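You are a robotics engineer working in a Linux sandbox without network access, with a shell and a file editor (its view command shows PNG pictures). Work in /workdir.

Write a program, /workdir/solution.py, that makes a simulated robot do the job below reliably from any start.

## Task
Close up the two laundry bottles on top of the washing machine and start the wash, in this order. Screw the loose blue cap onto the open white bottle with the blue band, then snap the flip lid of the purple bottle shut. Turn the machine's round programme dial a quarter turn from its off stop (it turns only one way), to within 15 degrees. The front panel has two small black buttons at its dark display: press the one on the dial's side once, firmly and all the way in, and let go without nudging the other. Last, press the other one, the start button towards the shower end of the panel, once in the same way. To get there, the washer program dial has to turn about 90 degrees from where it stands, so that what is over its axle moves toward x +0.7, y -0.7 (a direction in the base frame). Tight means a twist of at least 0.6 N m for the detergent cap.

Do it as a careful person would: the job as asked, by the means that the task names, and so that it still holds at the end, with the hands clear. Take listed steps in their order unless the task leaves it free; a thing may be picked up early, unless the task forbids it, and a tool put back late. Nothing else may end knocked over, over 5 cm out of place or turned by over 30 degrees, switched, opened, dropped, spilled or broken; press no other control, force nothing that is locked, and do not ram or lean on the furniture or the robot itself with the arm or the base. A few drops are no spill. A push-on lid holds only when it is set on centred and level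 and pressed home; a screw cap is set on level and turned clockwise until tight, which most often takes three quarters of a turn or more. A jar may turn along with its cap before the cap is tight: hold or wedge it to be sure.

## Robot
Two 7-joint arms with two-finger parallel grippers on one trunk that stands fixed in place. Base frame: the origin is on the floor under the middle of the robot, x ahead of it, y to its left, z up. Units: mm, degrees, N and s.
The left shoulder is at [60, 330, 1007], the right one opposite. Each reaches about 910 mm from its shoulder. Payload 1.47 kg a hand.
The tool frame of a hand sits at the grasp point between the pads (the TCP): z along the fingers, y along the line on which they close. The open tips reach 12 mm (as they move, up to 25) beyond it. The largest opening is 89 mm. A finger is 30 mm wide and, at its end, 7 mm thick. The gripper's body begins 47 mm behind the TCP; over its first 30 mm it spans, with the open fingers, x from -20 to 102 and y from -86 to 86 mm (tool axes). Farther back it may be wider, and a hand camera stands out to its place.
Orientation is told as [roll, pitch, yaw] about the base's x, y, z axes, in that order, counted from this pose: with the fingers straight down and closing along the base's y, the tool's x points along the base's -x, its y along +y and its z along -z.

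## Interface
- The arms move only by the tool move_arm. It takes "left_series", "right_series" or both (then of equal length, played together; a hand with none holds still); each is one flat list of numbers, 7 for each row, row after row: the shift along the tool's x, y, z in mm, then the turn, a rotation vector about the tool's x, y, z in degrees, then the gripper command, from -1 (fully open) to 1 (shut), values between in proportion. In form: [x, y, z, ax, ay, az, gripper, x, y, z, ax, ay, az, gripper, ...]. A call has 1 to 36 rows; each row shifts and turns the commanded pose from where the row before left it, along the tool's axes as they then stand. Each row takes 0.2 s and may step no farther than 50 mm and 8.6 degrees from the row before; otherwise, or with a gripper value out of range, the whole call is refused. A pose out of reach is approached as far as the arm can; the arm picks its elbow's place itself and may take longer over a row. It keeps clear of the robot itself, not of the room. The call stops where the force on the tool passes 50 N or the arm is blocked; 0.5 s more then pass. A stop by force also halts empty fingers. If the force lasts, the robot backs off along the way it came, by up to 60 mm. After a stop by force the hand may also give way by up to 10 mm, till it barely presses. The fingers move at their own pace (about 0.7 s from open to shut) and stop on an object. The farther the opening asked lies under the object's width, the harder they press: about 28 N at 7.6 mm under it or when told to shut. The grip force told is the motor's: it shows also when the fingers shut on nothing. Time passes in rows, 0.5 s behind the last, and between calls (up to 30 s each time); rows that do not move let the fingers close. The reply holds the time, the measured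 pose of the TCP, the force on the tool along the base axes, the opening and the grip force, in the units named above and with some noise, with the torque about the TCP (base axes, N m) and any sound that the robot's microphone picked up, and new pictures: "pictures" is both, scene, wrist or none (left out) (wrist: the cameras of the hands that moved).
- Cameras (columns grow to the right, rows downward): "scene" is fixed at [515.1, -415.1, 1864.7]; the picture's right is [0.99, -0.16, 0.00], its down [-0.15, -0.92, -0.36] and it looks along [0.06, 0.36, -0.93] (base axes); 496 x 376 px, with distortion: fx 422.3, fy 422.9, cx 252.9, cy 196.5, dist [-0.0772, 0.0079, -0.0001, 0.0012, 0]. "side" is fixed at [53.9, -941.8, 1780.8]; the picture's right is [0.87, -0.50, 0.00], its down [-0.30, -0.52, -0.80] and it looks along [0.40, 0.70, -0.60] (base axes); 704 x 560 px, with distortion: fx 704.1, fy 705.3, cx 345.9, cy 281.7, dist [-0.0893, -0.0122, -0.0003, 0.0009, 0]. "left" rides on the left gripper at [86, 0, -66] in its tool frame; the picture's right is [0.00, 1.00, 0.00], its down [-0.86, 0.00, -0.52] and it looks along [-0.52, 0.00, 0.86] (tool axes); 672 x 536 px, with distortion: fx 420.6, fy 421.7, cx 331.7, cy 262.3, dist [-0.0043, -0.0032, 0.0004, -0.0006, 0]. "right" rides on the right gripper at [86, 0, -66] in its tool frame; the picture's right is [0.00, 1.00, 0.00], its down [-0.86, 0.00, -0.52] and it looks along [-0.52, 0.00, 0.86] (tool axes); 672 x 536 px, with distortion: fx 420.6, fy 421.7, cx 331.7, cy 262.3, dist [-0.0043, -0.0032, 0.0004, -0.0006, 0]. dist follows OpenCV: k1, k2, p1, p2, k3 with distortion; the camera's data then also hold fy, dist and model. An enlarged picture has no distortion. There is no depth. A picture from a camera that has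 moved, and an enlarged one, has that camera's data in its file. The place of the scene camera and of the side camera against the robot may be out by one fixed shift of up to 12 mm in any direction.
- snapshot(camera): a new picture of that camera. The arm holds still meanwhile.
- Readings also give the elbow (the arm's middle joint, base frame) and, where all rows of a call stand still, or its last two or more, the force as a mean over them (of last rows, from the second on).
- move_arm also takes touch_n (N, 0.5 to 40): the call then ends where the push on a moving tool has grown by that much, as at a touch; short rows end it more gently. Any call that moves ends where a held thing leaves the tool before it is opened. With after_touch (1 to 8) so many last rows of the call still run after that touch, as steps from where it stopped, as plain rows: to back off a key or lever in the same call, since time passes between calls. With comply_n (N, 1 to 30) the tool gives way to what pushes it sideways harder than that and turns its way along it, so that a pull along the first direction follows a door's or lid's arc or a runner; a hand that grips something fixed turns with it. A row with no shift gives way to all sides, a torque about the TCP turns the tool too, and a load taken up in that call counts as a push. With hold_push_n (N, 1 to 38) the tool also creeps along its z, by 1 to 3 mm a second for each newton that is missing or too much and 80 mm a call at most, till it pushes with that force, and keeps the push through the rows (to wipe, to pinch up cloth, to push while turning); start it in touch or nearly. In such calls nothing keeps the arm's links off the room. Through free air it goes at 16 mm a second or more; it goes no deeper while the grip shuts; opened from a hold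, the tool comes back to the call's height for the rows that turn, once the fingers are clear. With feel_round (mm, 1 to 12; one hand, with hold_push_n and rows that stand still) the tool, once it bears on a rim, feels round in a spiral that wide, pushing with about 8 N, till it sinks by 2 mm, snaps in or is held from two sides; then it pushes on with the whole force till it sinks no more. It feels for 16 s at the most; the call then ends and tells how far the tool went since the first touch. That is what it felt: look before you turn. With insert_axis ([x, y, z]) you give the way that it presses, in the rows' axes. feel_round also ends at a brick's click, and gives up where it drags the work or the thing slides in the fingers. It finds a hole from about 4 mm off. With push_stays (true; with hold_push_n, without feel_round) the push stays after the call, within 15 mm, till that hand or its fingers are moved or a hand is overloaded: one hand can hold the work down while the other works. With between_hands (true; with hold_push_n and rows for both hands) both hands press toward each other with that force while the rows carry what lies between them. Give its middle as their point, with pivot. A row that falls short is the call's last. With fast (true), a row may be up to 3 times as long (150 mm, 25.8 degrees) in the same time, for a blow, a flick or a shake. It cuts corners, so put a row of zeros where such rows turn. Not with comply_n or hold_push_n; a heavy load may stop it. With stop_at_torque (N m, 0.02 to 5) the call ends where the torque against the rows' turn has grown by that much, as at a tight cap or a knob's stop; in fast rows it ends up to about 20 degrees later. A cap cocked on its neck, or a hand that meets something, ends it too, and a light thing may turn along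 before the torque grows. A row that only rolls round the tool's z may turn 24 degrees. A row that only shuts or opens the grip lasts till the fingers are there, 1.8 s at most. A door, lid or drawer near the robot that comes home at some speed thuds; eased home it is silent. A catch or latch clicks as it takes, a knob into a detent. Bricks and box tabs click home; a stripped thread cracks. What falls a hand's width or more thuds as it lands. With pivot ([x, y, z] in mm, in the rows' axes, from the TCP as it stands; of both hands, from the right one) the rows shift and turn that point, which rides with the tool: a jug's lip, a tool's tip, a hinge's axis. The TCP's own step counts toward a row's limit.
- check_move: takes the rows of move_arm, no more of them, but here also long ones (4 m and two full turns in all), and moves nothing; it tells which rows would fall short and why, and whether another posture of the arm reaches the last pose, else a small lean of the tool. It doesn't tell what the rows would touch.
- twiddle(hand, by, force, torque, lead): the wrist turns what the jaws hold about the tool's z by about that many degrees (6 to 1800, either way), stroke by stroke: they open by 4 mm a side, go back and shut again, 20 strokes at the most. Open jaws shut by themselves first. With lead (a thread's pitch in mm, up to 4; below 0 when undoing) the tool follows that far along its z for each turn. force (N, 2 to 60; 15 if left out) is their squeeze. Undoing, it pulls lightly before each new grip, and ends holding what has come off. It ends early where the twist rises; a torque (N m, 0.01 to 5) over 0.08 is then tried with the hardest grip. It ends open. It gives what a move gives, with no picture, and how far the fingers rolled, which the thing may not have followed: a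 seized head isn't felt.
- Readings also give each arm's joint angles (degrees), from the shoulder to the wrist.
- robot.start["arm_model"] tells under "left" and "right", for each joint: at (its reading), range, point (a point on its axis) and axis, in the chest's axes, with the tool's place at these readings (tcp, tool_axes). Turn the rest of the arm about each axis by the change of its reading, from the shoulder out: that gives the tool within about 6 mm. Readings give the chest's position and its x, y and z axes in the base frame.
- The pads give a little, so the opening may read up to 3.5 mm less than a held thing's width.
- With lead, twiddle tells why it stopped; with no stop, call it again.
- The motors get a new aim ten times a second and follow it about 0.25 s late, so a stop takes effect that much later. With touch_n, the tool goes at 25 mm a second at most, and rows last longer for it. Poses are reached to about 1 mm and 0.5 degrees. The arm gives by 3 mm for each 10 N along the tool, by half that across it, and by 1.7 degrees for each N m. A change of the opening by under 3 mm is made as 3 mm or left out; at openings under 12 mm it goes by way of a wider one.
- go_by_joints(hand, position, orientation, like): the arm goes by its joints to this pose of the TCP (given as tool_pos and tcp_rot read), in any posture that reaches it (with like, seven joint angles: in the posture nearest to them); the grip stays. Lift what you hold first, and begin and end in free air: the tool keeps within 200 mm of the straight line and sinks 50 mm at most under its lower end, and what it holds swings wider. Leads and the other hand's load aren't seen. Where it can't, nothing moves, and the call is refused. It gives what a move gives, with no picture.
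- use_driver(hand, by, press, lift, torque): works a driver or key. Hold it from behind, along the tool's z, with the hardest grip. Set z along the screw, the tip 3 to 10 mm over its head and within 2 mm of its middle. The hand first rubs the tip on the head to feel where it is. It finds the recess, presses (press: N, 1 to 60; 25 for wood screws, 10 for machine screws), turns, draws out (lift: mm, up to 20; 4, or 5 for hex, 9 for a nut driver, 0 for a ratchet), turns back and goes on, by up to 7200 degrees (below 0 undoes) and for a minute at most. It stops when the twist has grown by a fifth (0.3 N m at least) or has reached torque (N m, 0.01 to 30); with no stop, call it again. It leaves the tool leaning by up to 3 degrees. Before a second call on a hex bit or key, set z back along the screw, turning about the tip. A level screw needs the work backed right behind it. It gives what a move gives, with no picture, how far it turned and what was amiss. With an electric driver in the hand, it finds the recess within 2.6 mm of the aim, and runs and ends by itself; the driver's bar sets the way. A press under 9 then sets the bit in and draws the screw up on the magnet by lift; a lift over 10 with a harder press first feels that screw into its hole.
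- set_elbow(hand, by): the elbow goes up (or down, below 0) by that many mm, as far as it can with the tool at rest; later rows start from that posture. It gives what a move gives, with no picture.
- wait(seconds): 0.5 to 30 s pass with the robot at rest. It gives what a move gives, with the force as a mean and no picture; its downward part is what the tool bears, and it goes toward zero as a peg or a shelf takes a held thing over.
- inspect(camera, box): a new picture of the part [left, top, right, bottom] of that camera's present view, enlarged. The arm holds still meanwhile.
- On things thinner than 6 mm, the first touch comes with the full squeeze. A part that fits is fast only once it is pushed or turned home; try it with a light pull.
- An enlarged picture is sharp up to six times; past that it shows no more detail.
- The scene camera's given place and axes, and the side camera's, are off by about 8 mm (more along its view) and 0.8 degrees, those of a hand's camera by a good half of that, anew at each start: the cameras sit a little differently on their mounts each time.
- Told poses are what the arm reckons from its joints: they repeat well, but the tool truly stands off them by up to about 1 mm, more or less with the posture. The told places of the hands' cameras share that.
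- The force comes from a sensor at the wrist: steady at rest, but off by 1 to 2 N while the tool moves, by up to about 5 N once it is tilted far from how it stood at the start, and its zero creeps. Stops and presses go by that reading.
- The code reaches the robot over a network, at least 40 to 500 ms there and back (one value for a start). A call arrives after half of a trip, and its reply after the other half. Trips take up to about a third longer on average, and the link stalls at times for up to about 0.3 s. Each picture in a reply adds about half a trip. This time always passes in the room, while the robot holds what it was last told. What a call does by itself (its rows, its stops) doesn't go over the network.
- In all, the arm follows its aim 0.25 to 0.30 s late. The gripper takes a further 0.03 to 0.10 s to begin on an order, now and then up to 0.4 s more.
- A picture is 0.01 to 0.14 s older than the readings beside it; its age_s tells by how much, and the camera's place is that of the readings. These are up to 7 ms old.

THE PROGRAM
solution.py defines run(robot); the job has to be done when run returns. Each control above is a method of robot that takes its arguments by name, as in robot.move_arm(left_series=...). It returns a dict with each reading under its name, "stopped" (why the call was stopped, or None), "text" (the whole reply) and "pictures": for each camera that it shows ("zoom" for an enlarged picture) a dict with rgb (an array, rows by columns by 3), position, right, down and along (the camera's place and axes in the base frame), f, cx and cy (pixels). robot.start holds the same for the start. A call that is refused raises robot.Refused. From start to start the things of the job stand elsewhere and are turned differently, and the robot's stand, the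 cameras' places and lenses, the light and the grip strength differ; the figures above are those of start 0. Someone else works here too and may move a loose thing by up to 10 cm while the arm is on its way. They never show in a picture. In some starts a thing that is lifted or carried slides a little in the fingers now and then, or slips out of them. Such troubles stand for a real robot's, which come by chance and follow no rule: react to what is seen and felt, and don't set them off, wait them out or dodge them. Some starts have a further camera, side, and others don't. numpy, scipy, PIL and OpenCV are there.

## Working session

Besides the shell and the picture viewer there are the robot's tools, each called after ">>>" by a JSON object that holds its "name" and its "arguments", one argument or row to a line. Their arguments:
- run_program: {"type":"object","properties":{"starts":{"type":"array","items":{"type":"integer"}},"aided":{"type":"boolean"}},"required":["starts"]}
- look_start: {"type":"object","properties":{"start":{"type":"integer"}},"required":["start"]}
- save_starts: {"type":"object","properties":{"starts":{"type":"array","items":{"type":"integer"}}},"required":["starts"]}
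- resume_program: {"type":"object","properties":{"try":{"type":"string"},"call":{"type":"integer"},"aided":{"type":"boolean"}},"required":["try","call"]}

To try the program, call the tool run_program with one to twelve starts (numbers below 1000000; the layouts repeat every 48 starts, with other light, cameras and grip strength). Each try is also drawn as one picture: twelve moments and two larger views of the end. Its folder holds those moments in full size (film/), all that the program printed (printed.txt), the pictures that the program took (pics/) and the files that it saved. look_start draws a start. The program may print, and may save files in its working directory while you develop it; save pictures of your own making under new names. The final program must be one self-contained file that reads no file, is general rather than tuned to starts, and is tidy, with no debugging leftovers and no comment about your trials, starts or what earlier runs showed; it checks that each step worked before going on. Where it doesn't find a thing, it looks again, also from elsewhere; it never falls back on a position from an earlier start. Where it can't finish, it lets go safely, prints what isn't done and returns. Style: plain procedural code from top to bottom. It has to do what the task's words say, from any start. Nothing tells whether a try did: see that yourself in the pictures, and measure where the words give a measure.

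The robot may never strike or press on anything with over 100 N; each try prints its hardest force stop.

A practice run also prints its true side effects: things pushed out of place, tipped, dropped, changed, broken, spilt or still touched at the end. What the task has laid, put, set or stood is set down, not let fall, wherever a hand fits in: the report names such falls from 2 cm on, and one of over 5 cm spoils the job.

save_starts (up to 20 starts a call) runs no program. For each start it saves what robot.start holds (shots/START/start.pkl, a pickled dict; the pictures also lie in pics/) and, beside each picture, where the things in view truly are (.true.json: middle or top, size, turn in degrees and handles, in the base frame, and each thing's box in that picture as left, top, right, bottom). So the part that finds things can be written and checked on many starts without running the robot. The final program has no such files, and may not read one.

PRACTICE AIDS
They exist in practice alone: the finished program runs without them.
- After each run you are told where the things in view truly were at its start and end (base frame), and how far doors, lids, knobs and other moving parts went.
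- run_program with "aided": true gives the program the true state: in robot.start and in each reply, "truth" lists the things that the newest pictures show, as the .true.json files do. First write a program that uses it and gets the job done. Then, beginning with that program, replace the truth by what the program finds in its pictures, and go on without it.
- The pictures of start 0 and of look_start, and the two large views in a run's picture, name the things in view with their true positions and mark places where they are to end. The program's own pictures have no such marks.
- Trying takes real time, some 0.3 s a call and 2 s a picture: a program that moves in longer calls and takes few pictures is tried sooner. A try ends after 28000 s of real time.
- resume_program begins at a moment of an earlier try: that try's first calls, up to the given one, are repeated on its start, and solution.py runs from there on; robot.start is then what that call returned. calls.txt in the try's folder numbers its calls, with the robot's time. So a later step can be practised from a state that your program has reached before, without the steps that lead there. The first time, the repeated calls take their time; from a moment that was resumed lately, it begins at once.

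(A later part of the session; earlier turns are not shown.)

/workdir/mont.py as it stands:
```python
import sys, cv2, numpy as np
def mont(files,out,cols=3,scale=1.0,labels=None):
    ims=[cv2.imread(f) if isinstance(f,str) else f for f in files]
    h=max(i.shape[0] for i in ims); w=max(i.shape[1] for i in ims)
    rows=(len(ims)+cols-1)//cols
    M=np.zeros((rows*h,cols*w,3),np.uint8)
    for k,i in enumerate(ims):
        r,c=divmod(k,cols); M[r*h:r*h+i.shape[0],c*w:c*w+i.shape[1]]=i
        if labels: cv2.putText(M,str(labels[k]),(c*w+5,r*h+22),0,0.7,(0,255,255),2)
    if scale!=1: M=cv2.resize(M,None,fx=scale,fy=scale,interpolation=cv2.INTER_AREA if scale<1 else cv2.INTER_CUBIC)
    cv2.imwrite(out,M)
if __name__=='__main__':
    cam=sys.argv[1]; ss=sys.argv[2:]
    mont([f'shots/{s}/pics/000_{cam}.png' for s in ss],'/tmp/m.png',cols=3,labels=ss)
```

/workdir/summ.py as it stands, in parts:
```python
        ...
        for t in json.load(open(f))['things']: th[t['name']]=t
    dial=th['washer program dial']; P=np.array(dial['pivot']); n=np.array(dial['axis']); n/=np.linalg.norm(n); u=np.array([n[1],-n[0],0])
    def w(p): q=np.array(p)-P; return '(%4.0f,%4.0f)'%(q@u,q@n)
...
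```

View /tmp/m1.png

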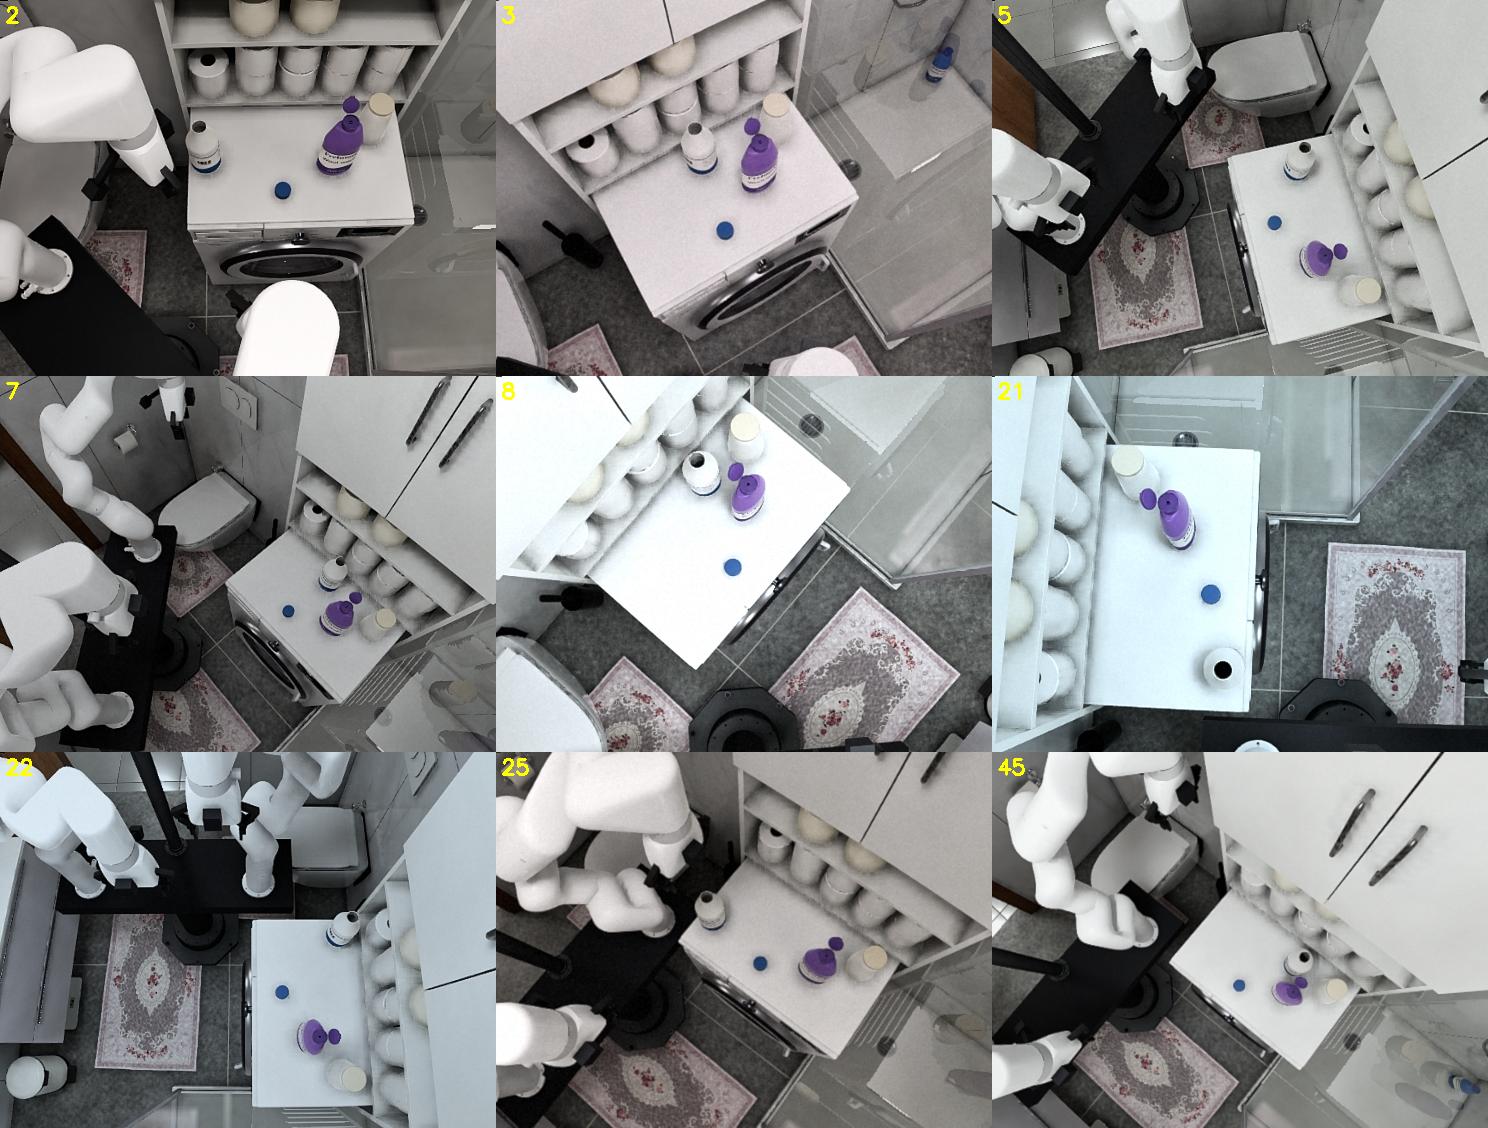

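View /tmp/m.png

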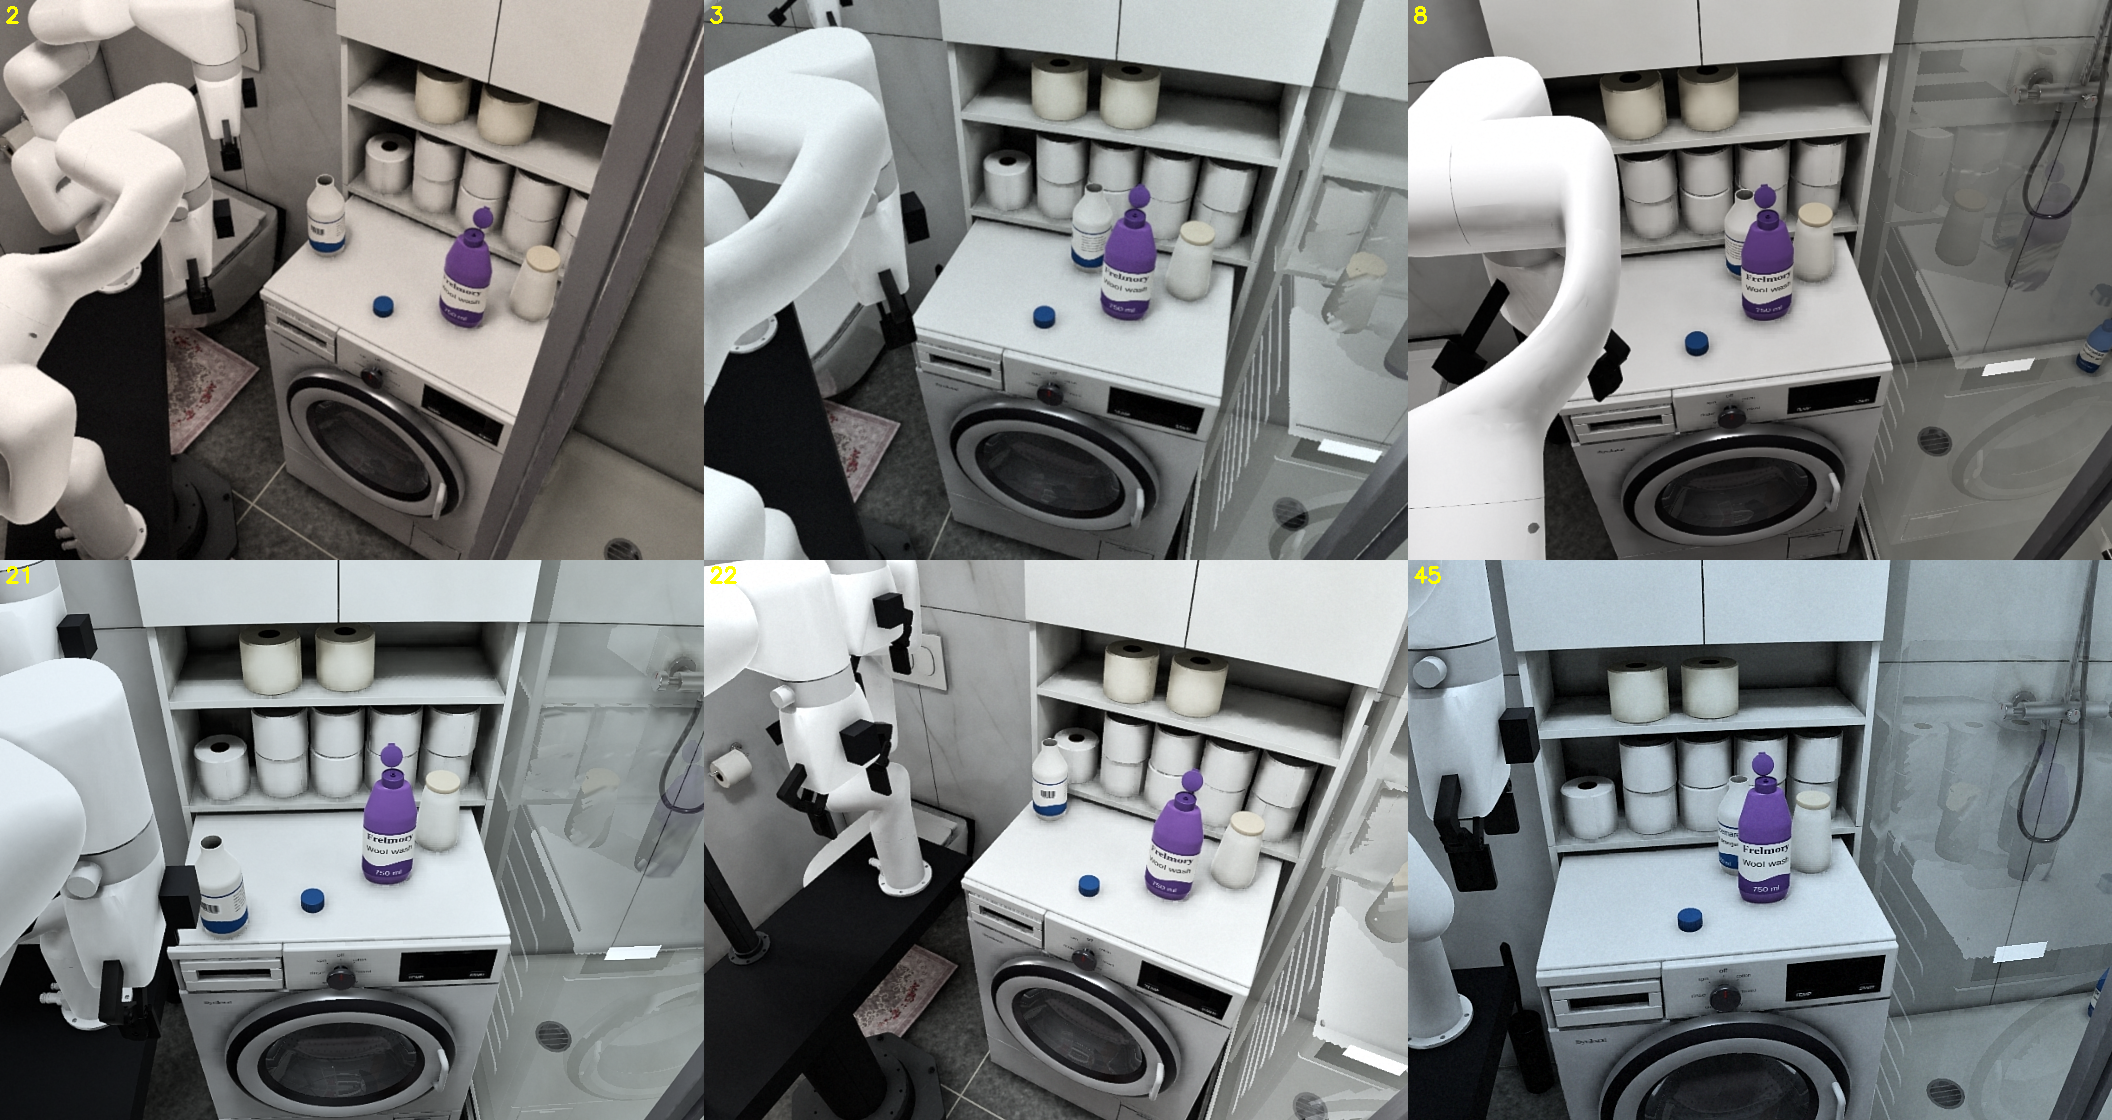

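```bash
cd /workdir; cat > dev.py <<'E'
import pickle, json, glob, os, numpy as np, cv2
from mont import mont
def load(s):
    d=pickle.load(open(f'/workdir/shots/{s}/start.pkl','rb'))
    th={}
    for f in glob.glob(f'/workdir/shots/{s}/pics/*.true.json'):
        for t in json.load(open(f))['things']: th[t['name']]=t
    return d,th
def frame(th):
    dial=th['washer program dial']; P=np.array(dial['pivot'],float); P[2]=0
    n=np.array(dial['axis'],float); n/=np.linalg.norm(n); u=np.array([n[1],-n[0],0])
    T=np.eye(4); T[:3,0]=u; T[:3,1]=n; T[:3,3]=P
    return T
def tf(T,P): return np.asarray(P,float)@T[:3,:3].T+T[:3,3]
def proj(c,P):
    q=np.asarray(P,float)-np.array(c['position'])
    z=q@np.array(c['along']); x=q@np.array(c['right'])/z; y=q@np.array(c['down'])/z
    if c.get('dist') is not None:
        k1,k2,p1,p2,k3=c['dist']; r2=x*x+y*y; g=1+k1*r2+k2*r2*r2+k3*r2**3
        x,y=x*g+2*p1*x*y+p2*(r2+2*x*x), y*g+p1*(r2+2*y*y)+2*p2*x*y
    return np.stack([c['cx']+c['f']*x,c['cy']+c.get('fy',c['f'])*y],-1)
def ortho(c,T,o,a,b,na,nb,step):
    A,B=np.meshgrid(np.arange(na)*step,np.arange(nb)*step)
    P=np.array(o,float)+A[...,None]*np.array(a,float)+B[...,None]*np.array(b,float)
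    uv=proj(c,tf(T,P)).astype(np.float32)
    return cv2.remap(c['rgb'],uv[...,0],uv[...,1],cv2.INTER_CUBIC)
def grid(im,o0,o1,s0,s1,step,every=50):
    im=np.ascontiguousarray(im[...,::-1])
    h,w=im.shape[:2]
    for k in range(-2000,2500,every):
        x=int(round((k-o0)*s0/step)); y=int(round((k-o1)*s1/step))
        if 0<=x<w: cv2.line(im,(x,0),(x,12),(0,255,255),1); cv2.putText(im,str(k),(x-12,24),0,0.35,(0,0,255),1); im[::6,x]=(0,200,0)
        if 0<=y<h: cv2.line(im,(0,y),(12,y),(0,255,255),1); cv2.putText(im,str(k),(14,y+4),0,0.35,(0,0,255),1); im[y,::6]=(0,200,0)
    return im
E
cat > t1.py <<'E'
from dev import *
tops=[];fr=[];sh=[]
for s in range(48):
    d,th=load(s); T=frame(th)
    tops.append(ortho(d['pictures']['scene'],T,(-450,500,850),(1,0,0),(0,-1,0),900,650,1))
    fr.append(ortho(d['pictures']['side'],T,(-450,0,1000),(1,0,0),(0,0,-1),900,650,1))
a=grid(np.median(tops,0).astype(np.uint8),-450,500,1,-1,1); b=grid(np.median(fr,0).astype(np.uint8),-450,1000,1,-1,1)
mont([a,b],'/tmp/m.png',cols=2)
E
python3 t1.py
```

```text
(no output)
```

View /tmp/m.png

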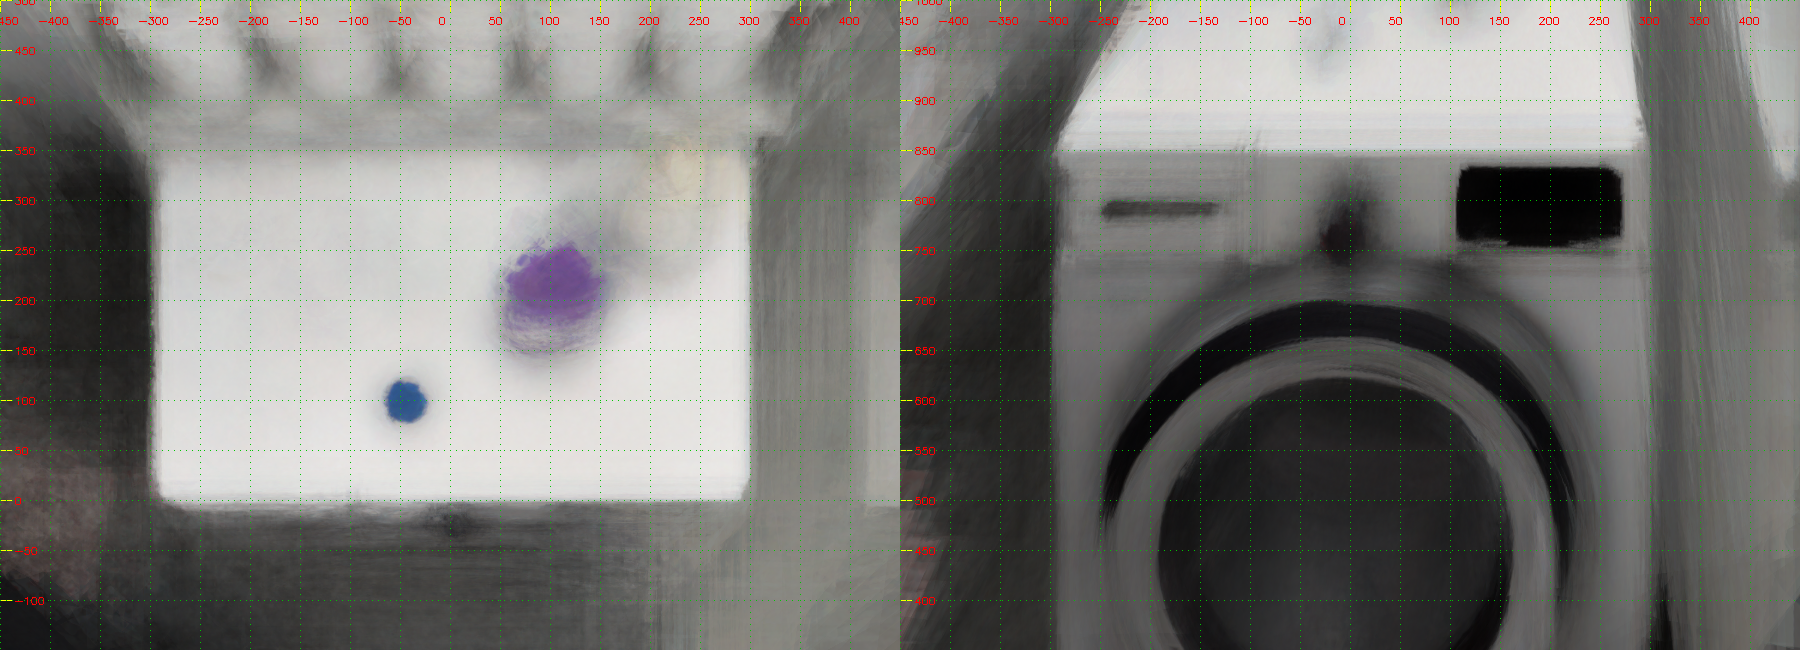

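```bash
cd /workdir; cat > t2.py <<'E'
from dev import *
D=[load(s) for s in range(48)]
def med(cams,o,a,b,na,nb,step):
    L=[]
    for d,th in D:
        T=frame(th)
        for c in cams:
            p=d['pictures'][c]
            A,B=np.meshgrid(np.arange(na)*step,np.arange(nb)*step)
            P=tf(T,np.array(o,float)+A[...,None]*np.array(a,float)+B[...,None]*np.array(b,float))
            q=P-p['position']; z=q@p['along']; ok=(z>50)&(np.hypot(q@p['right'],q@p['down'])<1.1*z)
            uv=proj(p,P).astype(np.float32)
            h,w=p['rgb'].shape[:2]
            ok&=(uv[...,0]>1)&(uv[...,0]<w-2)&(uv[...,1]>1)&(uv[...,1]<h-2)
            im=cv2.remap(p['rgb'],uv[...,0],uv[...,1],cv2.INTER_LINEAR).astype(np.float16); im[~ok]=np.nan
            L.append(im)
    import warnings; warnings.simplefilter('ignore')
    L=np.array(L); out=np.zeros(L.shape[1:],np.uint8)
    for r in range(0,nb,50): out[r:r+50]=np.nan_to_num(np.nanmedian(L[:,r:r+50].astype(np.float32),0))
    return cv2.resize(out,None,fx=2,fy=2)
a=grid(med(['scene','side'],(-600,335,1900),(1,0,0),(0,0,-1),400,400,3),-600,1900,1,-1,1.5,100)
b=grid(med(['scene','left','right'],(-1100,600,0),(1,0,0),(0,-1,0),450,400,4.5),-1100,600,1,-1,2.25,100)
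mont([a,b],'/tmp/m.png',cols=2)
E
python3 t2.py
```

```text
(no output)
```

View /tmp/m.png

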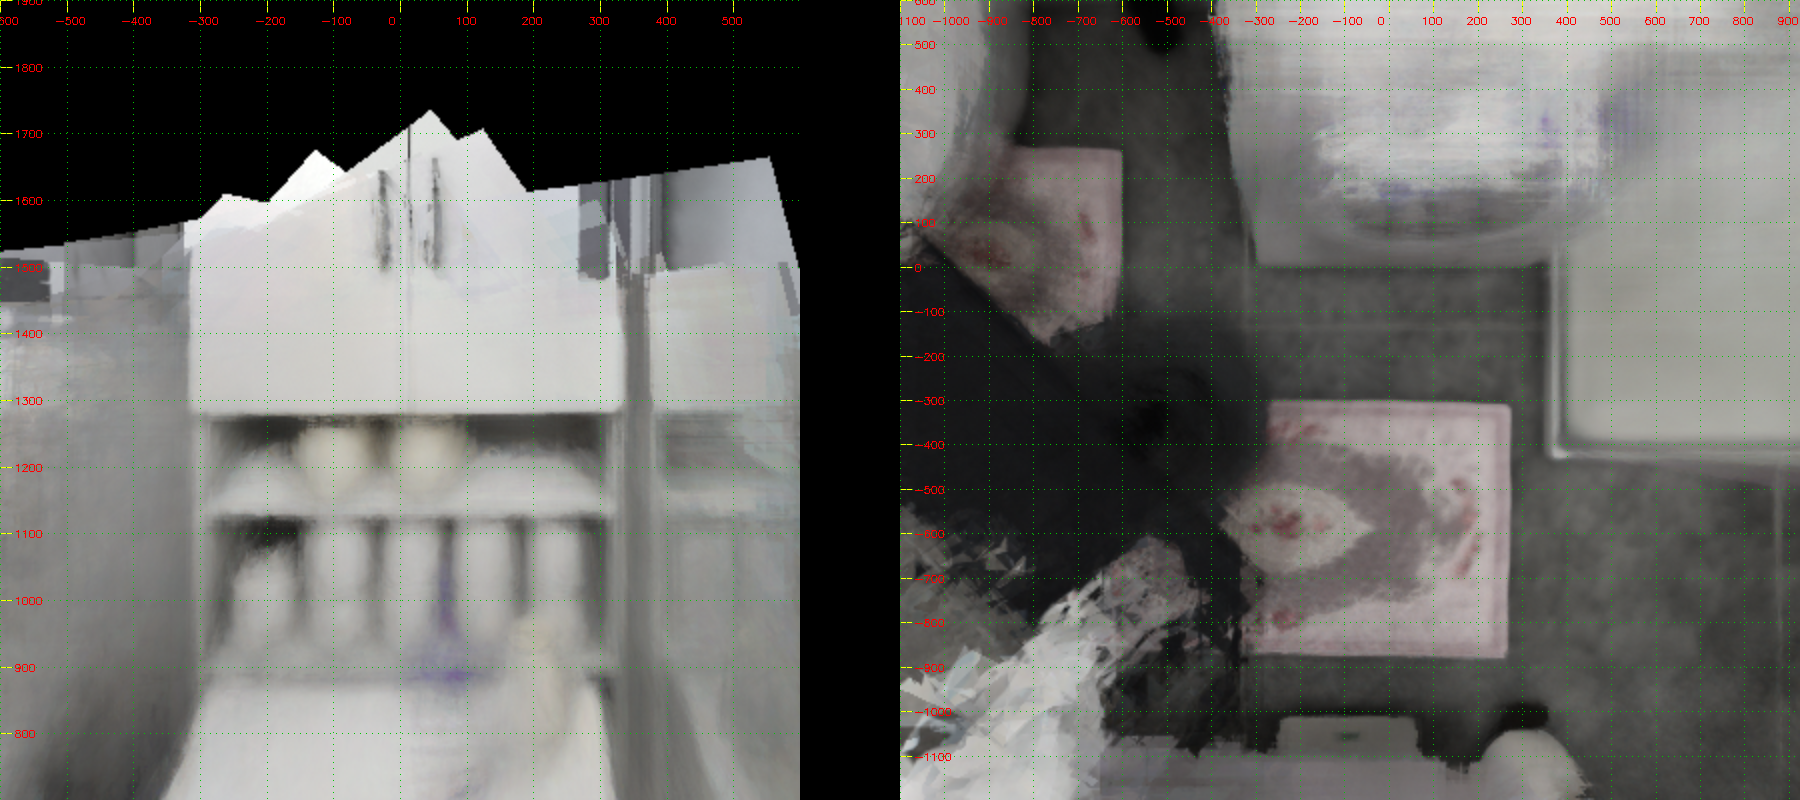

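```bash
cd /workdir; cat > kin.py <<'E'
import numpy as np
from scipy.spatial.transform import Rotation
DOWN = np.diag([-1.0, 1.0, -1.0])
def unit(v):
    v=np.asarray(v,float); return v/np.linalg.norm(v)
def rotv(axis,deg): return Rotation.from_rotvec(unit(axis)*np.radians(deg)).as_matrix()
def rpy2R(r): return Rotation.from_euler('xyz',r,degrees=True).as_matrix()@DOWN
def R2rpy(R):
    import warnings
    with warnings.catch_warnings():
        warnings.simplefilter('ignore')
        return Rotation.from_matrix(R@DOWN).as_euler('xyz',degrees=True)
def axes(z,xhint):
    z=unit(z); x=np.asarray(xhint,float); x=unit(x-z*(x@z)); return np.stack([x,np.cross(z,x),z],1)
class Arm:
    def __init__(s,start,h):
        m=start['arm_model'][h]; s.at=np.array(m['at']); s.rng=np.array(m['range'])
        c=np.array(start['chest position'])
        s.pt=np.array(m['point'])+c; s.ax=np.array([unit(a) for a in m['axis']]); s.tcp=np.array(m['tcp'])+c
        U,_,V=np.linalg.svd(np.array(m['tool_axes']).T); s.R=U@V
    def fk(s,q):
        R=np.eye(3); t=np.zeros(3); P=[];A=[];F=[]
        for i in range(7):
            P.append(R@s.pt[i]+t); A.append(R@s.ax[i])
            Q=rotv(s.ax[i],q[i]-s.at[i])
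            t=R@(s.pt[i]-Q@s.pt[i])+t; R=R@Q; F.append((R,t))
        return R@s.tcp+t,R@s.R,np.array(P),np.array(A),F
    def ik(s,p,R,q0,it=100):
        q=np.array(q0,float)
        for _ in range(it):
            p1,R1,P,A,_=s.fk(q)
            e=np.r_[p-p1,200*Rotation.from_matrix(R@R1.T).as_rotvec()]
            if np.linalg.norm(e)<0.05: break
            J=np.vstack([np.cross(A,p1-P).T,200*A.T])
            dq=np.degrees(J.T@np.linalg.solve(J@J.T+100*np.eye(6),e))
            dq*=min(1,15/np.abs(dq).max())
            q=np.clip(q+dq,s.rng[:,0]+3,s.rng[:,1]-3)
        return q,np.linalg.norm(e)
E
cat > t3.py <<'E'
from dev import *; from kin import *
np.set_printoptions(precision=2,suppress=True,linewidth=150)
d,th=load(0)
for h in('left','right'):
    a=Arm(d,h)
    p,R,P,A,_=a.fk(np.zeros(7)); print(h,p,'\n',R,'\n',np.c_[P,A])
    for s in (3,21,45):
        e,_=load(s); p,R,P,A,_=a.fk(e[h+'_joint angles']); print(s,e[h+'_joint angles'],p-e[h+'_tool_pos'],R2rpy(R),P[3]-e[h+'_elbow'])
E
python3 t3.py
```

```text
left [ -40.97  330.16 1889.48] 
 [[-1. -0.  0.]
 [ 0. -1.  0.]
 [ 0.  0.  1.]] 
 [[  60.    330.1  1007.1     0.      0.     -1.  ]
 [  60.    330.1  1007.1     0.      1.      0.  ]
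 [  60.02  330.15 1300.06   -0.      0.     -1.  ]
 [ 112.52  330.09 1300.15    0.      1.      0.  ]
 [  35.07  330.13 1642.65   -0.     -0.     -1.  ]
 [  35.07  330.13 1642.65    0.      1.     -0.  ]
 [ -40.94  330.13 1739.68   -0.     -0.     -1.  ]]
3 [-39.7, -6.7, 8.9, 80.0, 1.1, 106.6, 149.5] [ 0.2  -0.1  -0.16] [-0.01 -0.02  0.05] [ 0.42 -0.08  0.3 ]
21 [61.0, -32.4, -10.0, 75.5, -7.8, 136.1, -133.1] [-0.08 -0.06  0.16] [-0.07 -0.12  0.02] [0.03 0.66 0.24]
45 [-47.1, -17.0, -16.0, 73.6, -5.4, 122.6, 114.8] [-0.19 -0.25  0.28] [ 0.01 -0.09  0.16] [ 0.05 -0.63  0.11]
right [ -41.17 -329.95 1889.4 ] 
 [[-1.  0. -0.]
 [-0. -1. -0.]
 [-0. -0.  1.]] 
 [[  60.   -329.9  1007.1     0.      0.      1.  ]
 [  60.   -329.9  1007.1    -0.      1.      0.  ]
 [  60.01 -329.94 1300.08   -0.      0.      1.  ]
 [ 112.44 -329.92 1300.12   -0.      1.     -0.  ]
 [  34.96 -329.95 1642.61   -0.     -0.      1.  ]
 [  34.96 -329.95 1642.61   -0.      1.      0.  ]
 [ -41.12 -329.94 1739.6    -0.     -0.      1.  ]]
3 [69.5, -40.7, -23.7, 101.4, -16.9, 115.8, -136.4] [-0.16  0.43  0.17] [ 0.03  0.   -0.04] [-0.41 -0.26  0.66]
21 [46.8, -1.1, 5.7, 73.9, -0.1, 107.3, -127.8] [-0.09  0.45 -0.4 ] [-0.21 -0.1   0.27] [-0.02  0.68 -0.03]
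45 [48.2, 1.3, 5.6, 71.2, -0.1, 107.5, -126.3] [-0.17  0.38  0.1 ] [0.03 0.02 0.07] [0.4  0.44 0.06]
```

```bash
cd /workdir; cat > xp.py <<'E'
import pickle, os
S={}
def note(r,tag=''):
    S['r']=r
    return r
def pose(h): return np.array(S['r'][h+'_tool_pos']),rpy2R(S['r'][h+'_tcp_rot'])
def rows_to(p0,R0,p1,R1,g,step=40,turn=8):
    rv=Rotation.from_matrix(R0.T@R1).as_rotvec()
    n=int(max(1,np.ceil(np.linalg.norm(p1-p0)/step),np.ceil(np.degrees(np.linalg.norm(rv))/turn)))
    out=[];R=R0
    for i in range(n):
        out.append([*(R.T@(p1-p0)/n),*np.degrees(rv/n),g]); R=R@Rotation.from_rotvec(rv/n).as_matrix()
    return out
def play(h,rows,**k):
    for i in range(0,len(rows),36):
        r=note(S['robot'].move_arm(**{h+'_series':[float(x) for row in rows[i:i+36] for x in row]},**k))
        if r['stopped']: print('STOP',r['stopped']); break
    return r
def goto(h,p,R=None,g=None,step=40,**k):
    p0,R0=pose(h)
    if R is None: R=R0
    if g is not None: S[h+'g']=g
    r=play(h,rows_to(p0,R0,np.array(p,float),R,S.get(h+'g',-1),step),**k)
    p1,R1=pose(h); print('goto',h,np.round(p1-p,1),round(np.degrees(Rotation.from_matrix(R1.T@R).magnitude()),1),r[h+'_joint angles'],r[h+'_ft_force'],r[h+'_grip_width'])
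    return r
def jgo(h,p,R,like=None):
    k={} if like is None else {'like':[float(x) for x in like]}
    try:
        r=note(S['robot'].go_by_joints(hand=h,position=[float(x) for x in p],orientation=[float(x) for x in R2rpy(R)],**k))
        print('jgo',h,r['time'],r['stopped'],np.round(pose(h)[0]-p,1),r[h+'_joint angles'],like)
        return r
    except S['robot'].Refused as e: print('REFUSED',e)
def shot(name,cam,box=None):
    r=S['robot'].snapshot(camera=cam) if box is None else S['robot'].inspect(camera=cam,box=box)
    pickle.dump(r,open(name+'.pkl','wb'))
    return list(r['pictures'].values())[0]
def begin(robot):
    np.set_printoptions(precision=2,suppress=True,linewidth=150)
    S['robot']=robot; S['r']=robot.start
def W(u,v,z): return S['T'][:3,:3]@np.array([u,v,z],float)+S['T'][:3,3]
def Wd(u,v,z): return S['T'][:3,:3]@np.array([u,v,z],float)
def setT(x,y,a):
    T=np.eye(4); T[:3,:3]=rotv([0,0,1],a-90); T[:2,3]=x,y; S['T']=T
def proj(c,P):
    q=np.asarray(P,float)-np.array(c['position']); z=q@c['along']
    return np.array([c['cx']+c['f']*(q@c['right'])/z,c['cy']+c.get('fy',c['f'])*(q@c['down'])/z])
def zoom(name,h,c,P,half):
    x,y=proj(c,P); x=np.clip(x,half,671-half); y=np.clip(y,half,535-half)
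    return shot(name,h,[int(x-half),int(y-half),int(x+half),int(y+half)])
E
cat > e1.py <<'E'
def run(robot):
    begin(robot); setT(637,-136,45)
    print(os.getcwd(), robot.start.keys())
    A={h:Arm(robot.start,h) for h in('left','right')}
    # front views with right hand
    def viaik(h,p,R):
        q,e=A[h].ik(p,R,S['r'][h+'_joint angles']); print('ik',q,e); return jgo(h,p,R,q)
    R=axes(Wd(0,1,-0.6),[0,0,1])
    print(robot.check_move(right_series=[0,0,600,0,0,0,-1])['text'])
    r=viaik('right',W(60,-200,1050),R); print(r and r['text'])
    c=shot('a1','right')
    R=axes(Wd(0,1,0),[0,0,1])
    goto('right',W(100,-130,800),R)
    c=shot('a2','right')
    zoom('a3','right',c,W(0,-20,783),100)
    zoom('a4','right',c,W(135,0,758),60)
    zoom('a5','right',c,W(248,0,758),60)
    goto('right',W(0,-80,790),R)
    c=shot('a6','right')
    goto('right',W(0,-100,950),R)
    c=shot('a7','right')
    zoom('a8','right',c,W(-47,96,861),60)
    goto('right',W(60,40,1090),R)
    c=shot('a9','right')
    zoom('a10','right',c,W(93,175,1085),90)
    r=robot.snapshot(camera='side'); print(r['text'])
    shot('a11','side',[200,100,560,400])
    c=shot('a12','left')
    zoom('a13','left',c,[537,81,1020],90)
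E
cat kin.py xp.py e1.py > solution.py
```

```text
(no output)
```

>>> {"name": "run_program", "arguments": {
  "starts": [0],
  "aided": true
}}

```text
start 0: the program ran to its end; ended at 17 s after 20 calls; force stops 0; side effects: none; picture: runs/004_start0/film.png
truly, at the start (base frame, mm): detergent bottle middle [537.0, 81.0, 945.0], turned -37.0 degrees; wool wash flip lid middle [843.0, -62.0, 1098.0], turned to 120.0 degrees (shut 0.0, open 150.0); washer program dial middle [625.0, -149.0, 783.0], turned to 0.0 degrees (shut 0.0, open 310.0); washer temperature button middle [731.0, -233.0, 758.0], slid to -0.0 (shut 0.0, open 3.0); washer start button middle [811.0, -313.0, 758.0], slid to -0.0 (shut 0.0, open 3.0); detergent cap middle [672.0, -35.0, 861.0], turned -135.0 degrees; toilet roll middle [856.0, 247.0, 1172.0], turned -72.0 degrees
truly, at the end (base frame, mm): detergent bottle middle [537.0, 81.0, 945.0], turned -37.0 degrees; wool wash flip lid middle [843.0, -62.0, 1098.0], turned to 120.0 degrees (shut 0.0, open 150.0); washer program dial middle [625.0, -149.0, 783.0], turned to 0.0 degrees (shut 0.0, open 310.0); washer temperature button middle [731.0, -233.0, 758.0], slid to -0.0 (shut 0.0, open 3.0); washer start button middle [811.0, -313.0, 758.0], slid to -0.0 (shut 0.0, open 3.0); wool wash middle [820.0, -85.0, 966.0], turned -45.0 degrees; detergent cap middle [672.0, -35.0, 861.0], turned -135.0 degrees; jar lid middle [972.0, -89.0, 991.0], turned -135.0 degrees; scent bead jar middle [972.0, -89.0, 917.0], turned -135.0 degrees; toilet roll middle [1027.0, 77.0, 1027.0], turned 147.0 degrees; toilet roll middle [950.0, 163.0, 1027.0], turned 53.0 degrees; toilet roll middle [960.0, 153.0,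 1172.0], turned -25.0 degrees; toilet roll middle [945.0, 161.0, 929.0], turned 6.0 degrees; toilet roll middle [1026.0, 79.0, 929.0], turned 100.0 degrees; toilet roll middle [863.0, 241.0, 1027.0], turned -41.0 degrees; detergent drawer middle [550.0, 75.0, 764.0], slid to 0.0 (shut 0.0, open 170.0)
truly, parts that move: wool wash flip lid turns from 0 (shut) to 150 (open) degrees: 120 at the start, 120 to 120 on the way, 120 at the end; washer program dial turns from 0 (shut) to 310 (open) degrees: 0 at the start, 0 to 0 on the way, 0 at the end; washer temperature button slides from 0 (shut) to 3 (open) mm: -0 at the start, -0 to -0 on the way, -0 at the end; washer start button slides from 0 (shut) to 3 (open) mm: -0 at the start, -0 to -0 on the way, -0 at the end; washer door turns from 0 (shut) to 125 (open) degrees: 0 at the start, 0 to 0 on the way, 0 at the end; detergent drawer slides from 0 (shut) to 170 (open) mm: 0 at the start, 0 to 0 on the way, 0 at the end
/workdir/runs/004_start0 dict_keys(['stopped', 'text', 'time', 'left_tool_pos', 'left_tcp_rot', 'left_ft_force', 'left_ft_torque', 'left_grip_width', 'left_gripper_force', 'left_joint angles', 'left_elbow', 'right_tool_pos', 'right_tcp_rot', 'right_ft_force', 'right_ft_torque', 'right_grip_width', 'right_gripper_force', 'right_joint angles', 'right_elbow', 'chest position', 'chest axes', 'truth', 'pictures', 'arm_model'])
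every row is in reach
ik [ 52.97 -39.29 -57.76 143.02  32.43  23.86 -80.8 ] 0.0015983446059372735
jgo right 2.9 None [ 0.2 -0.5  0.2] [52.8, -39.0, -57.6, 142.8, 32.7, 24.2, -80.9] [ 52.97 -39.29 -57.76 143.02  32.43  23.86 -80.8 ]
time: 2.9
left_tool_pos: [459.3, 54.0, 1229.8]
left_tcp_rot: [0.0, 0.0, 0.0]
left_ft_force: [0.0, -0.2, -0.2]
left_ft_torque: [0.03, 0.0, 0.0]
left_grip_width: 89.0
left_gripper_force: 0.0
left_joint angles: [23.0, 13.6, 16.0, 55.5, -4.0, 111.3, -143.0]
left_elbow: [162.7, 271.1, 1280.0]
right_tool_pos: [538.2, -320.3, 1050.2]
right_tcp_rot: [-0.1, 59.0, -135.1]
right_ft_force: [0.3, -0.9, 0.3]
right_ft_torque: [0.04, 0.01, 0.05]
right_grip_width: 89.0
right_gripper_force: 0.0
right_joint angles: [52.8, -39.0, -57.6, 142.8, 32.7, 24.2, -80.9]
right_elbow: [-3.0, -486.0, 1251.9]
chest position: [-0.0, 0.1, 1007.1]
chest axes: [[1.0, -0.0001, 0.0], [0.0001, 1.0, 0.0], [0.0, 0.0, 1.0]]
goto right [-0.1  1.6 -0.8] 0.0 [88.5, -106.8, -109.3, 129.5, 18.6, 5.0, -133.9] [-0.2, 0.0, 0.3] 89.0
goto right [ 10.6 -31.5   3.2] 0.0 [90.5, -115.6, -108.9, 135.2, 29.4, -6.8, -150.5] [-0.2, -0.4, -0.3] 89.0
goto right [0.1 0.  0.6] 0.1 [94.7, -108.3, -88.2, 149.7, 34.1, -24.3, -134.6] [-0.5, -0.1, -0.4] 89.0
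goto right [-0.1 -0.8  0.5] 0.1 [124.9, -84.9, -74.1, 115.6, 44.8, -21.1, -125.0] [-0.2, -0.4, 0.0] 89.0
taken
```

```bash
cd /workdir; ls runs/004_start0 runs/004_start0/pics; cat runs/004_start0/calls.txt | cut -c1-150; cat > show.py <<'E'
import sys,pickle,numpy as np
from mont import mont
run=sys.argv[1]; cols=int(sys.argv[2]); names=sys.argv[3:]
ims=[]
for n in names:
    r=pickle.load(open(f'runs/{run}/{n}.pkl','rb')); p=list(r['pictures'].values())[0]; ims.append(np.ascontiguousarray(p['rgb'][...,::-1]))
    print(n,p['rgb'].shape,p['f'],p['cx'],p['cy'])
mont(ims,'/tmp/m.png',cols=cols,labels=names)
E
python3 show.py 004_start0 3 a1 a2 a3 a4 a5 a6; cp /tmp/m.png /tmp/m1.png;  python3 show.py 004_start0 3 a7 a8 a9 a10 a11 a13
```

```text
runs/004_start0:
a1.pkl
a10.pkl
a11.pkl
a12.pkl
a13.pkl
a2.pkl
a3.pkl
a4.pkl
a5.pkl
a6.pkl
a7.pkl
a8.pkl
a9.pkl
calls.txt
film
film.png
pics
printed.txt
solution.py

runs/004_start0/pics:
000_left.json
000_left.png
000_right.json
000_right.png
000_scene.json
000_scene.png
000_side.json
000_side.png
003_right.json
003_right.png
006_right.json
006_right.png
007_zoom.json
007_zoom.png
008_zoom.json
008_zoom.png
009_zoom.json
009_zoom.png
011_right.json
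011_right.png
014_right.json
014_right.png
015_zoom.json
015_zoom.png
017_right.json
017_right.png
018_zoom.json
018_zoom.png
019_side.json
019_side.png
020_zoom.json
020_zoom.png
021_left.json
021_left.png
023_zoom.json
023_zoom.png
1 0.2 s check_move
2 2.9 s go_by_joints
3 3.2 s snapshot
4 5.7 s move_arm
5 5.9 s snapshot
6 6.3 s inspect
7 6.8 s inspect
8 7.2 s inspect
9 8.8 s move_arm
10 9.1 s snapshot
11 11.0 s move_arm
12 11.3 s snapshot
13 11.8 s inspect
14 14.2 s move_arm
15 14.5 s snapshot
16 14.9 s inspect
17 15.3 s snapshot
18 15.7 s inspect
19 16.2 s snapshot
20 16.6 s inspect
a1 (536, 672, 3) 420.6 331.7 262.3
a2 (536, 672, 3) 420.6 331.7 262.3
a3 (538, 672, 3) 1130.0 892.2 291.3
a4 (538, 672, 3) 1887.8 56.0 207.4
a5 (538, 672, 3) 1881.3 -860.0 207.7
a6 (536, 672, 3) 420.6 331.7 262.3
a7 (536, 672, 3) 420.6 331.7 262.3
a8 (538, 672, 3) 1889.1 622.0 184.9
a9 (536, 672, 3) 420.6 331.7 262.3
a10 (538, 672, 3) 1257.1 152.2 416.1
a11 (563, 704, 3) 1307.3 287.3 341.4
a13 (538, 672, 3) 1258.2 230.1 278.7
```

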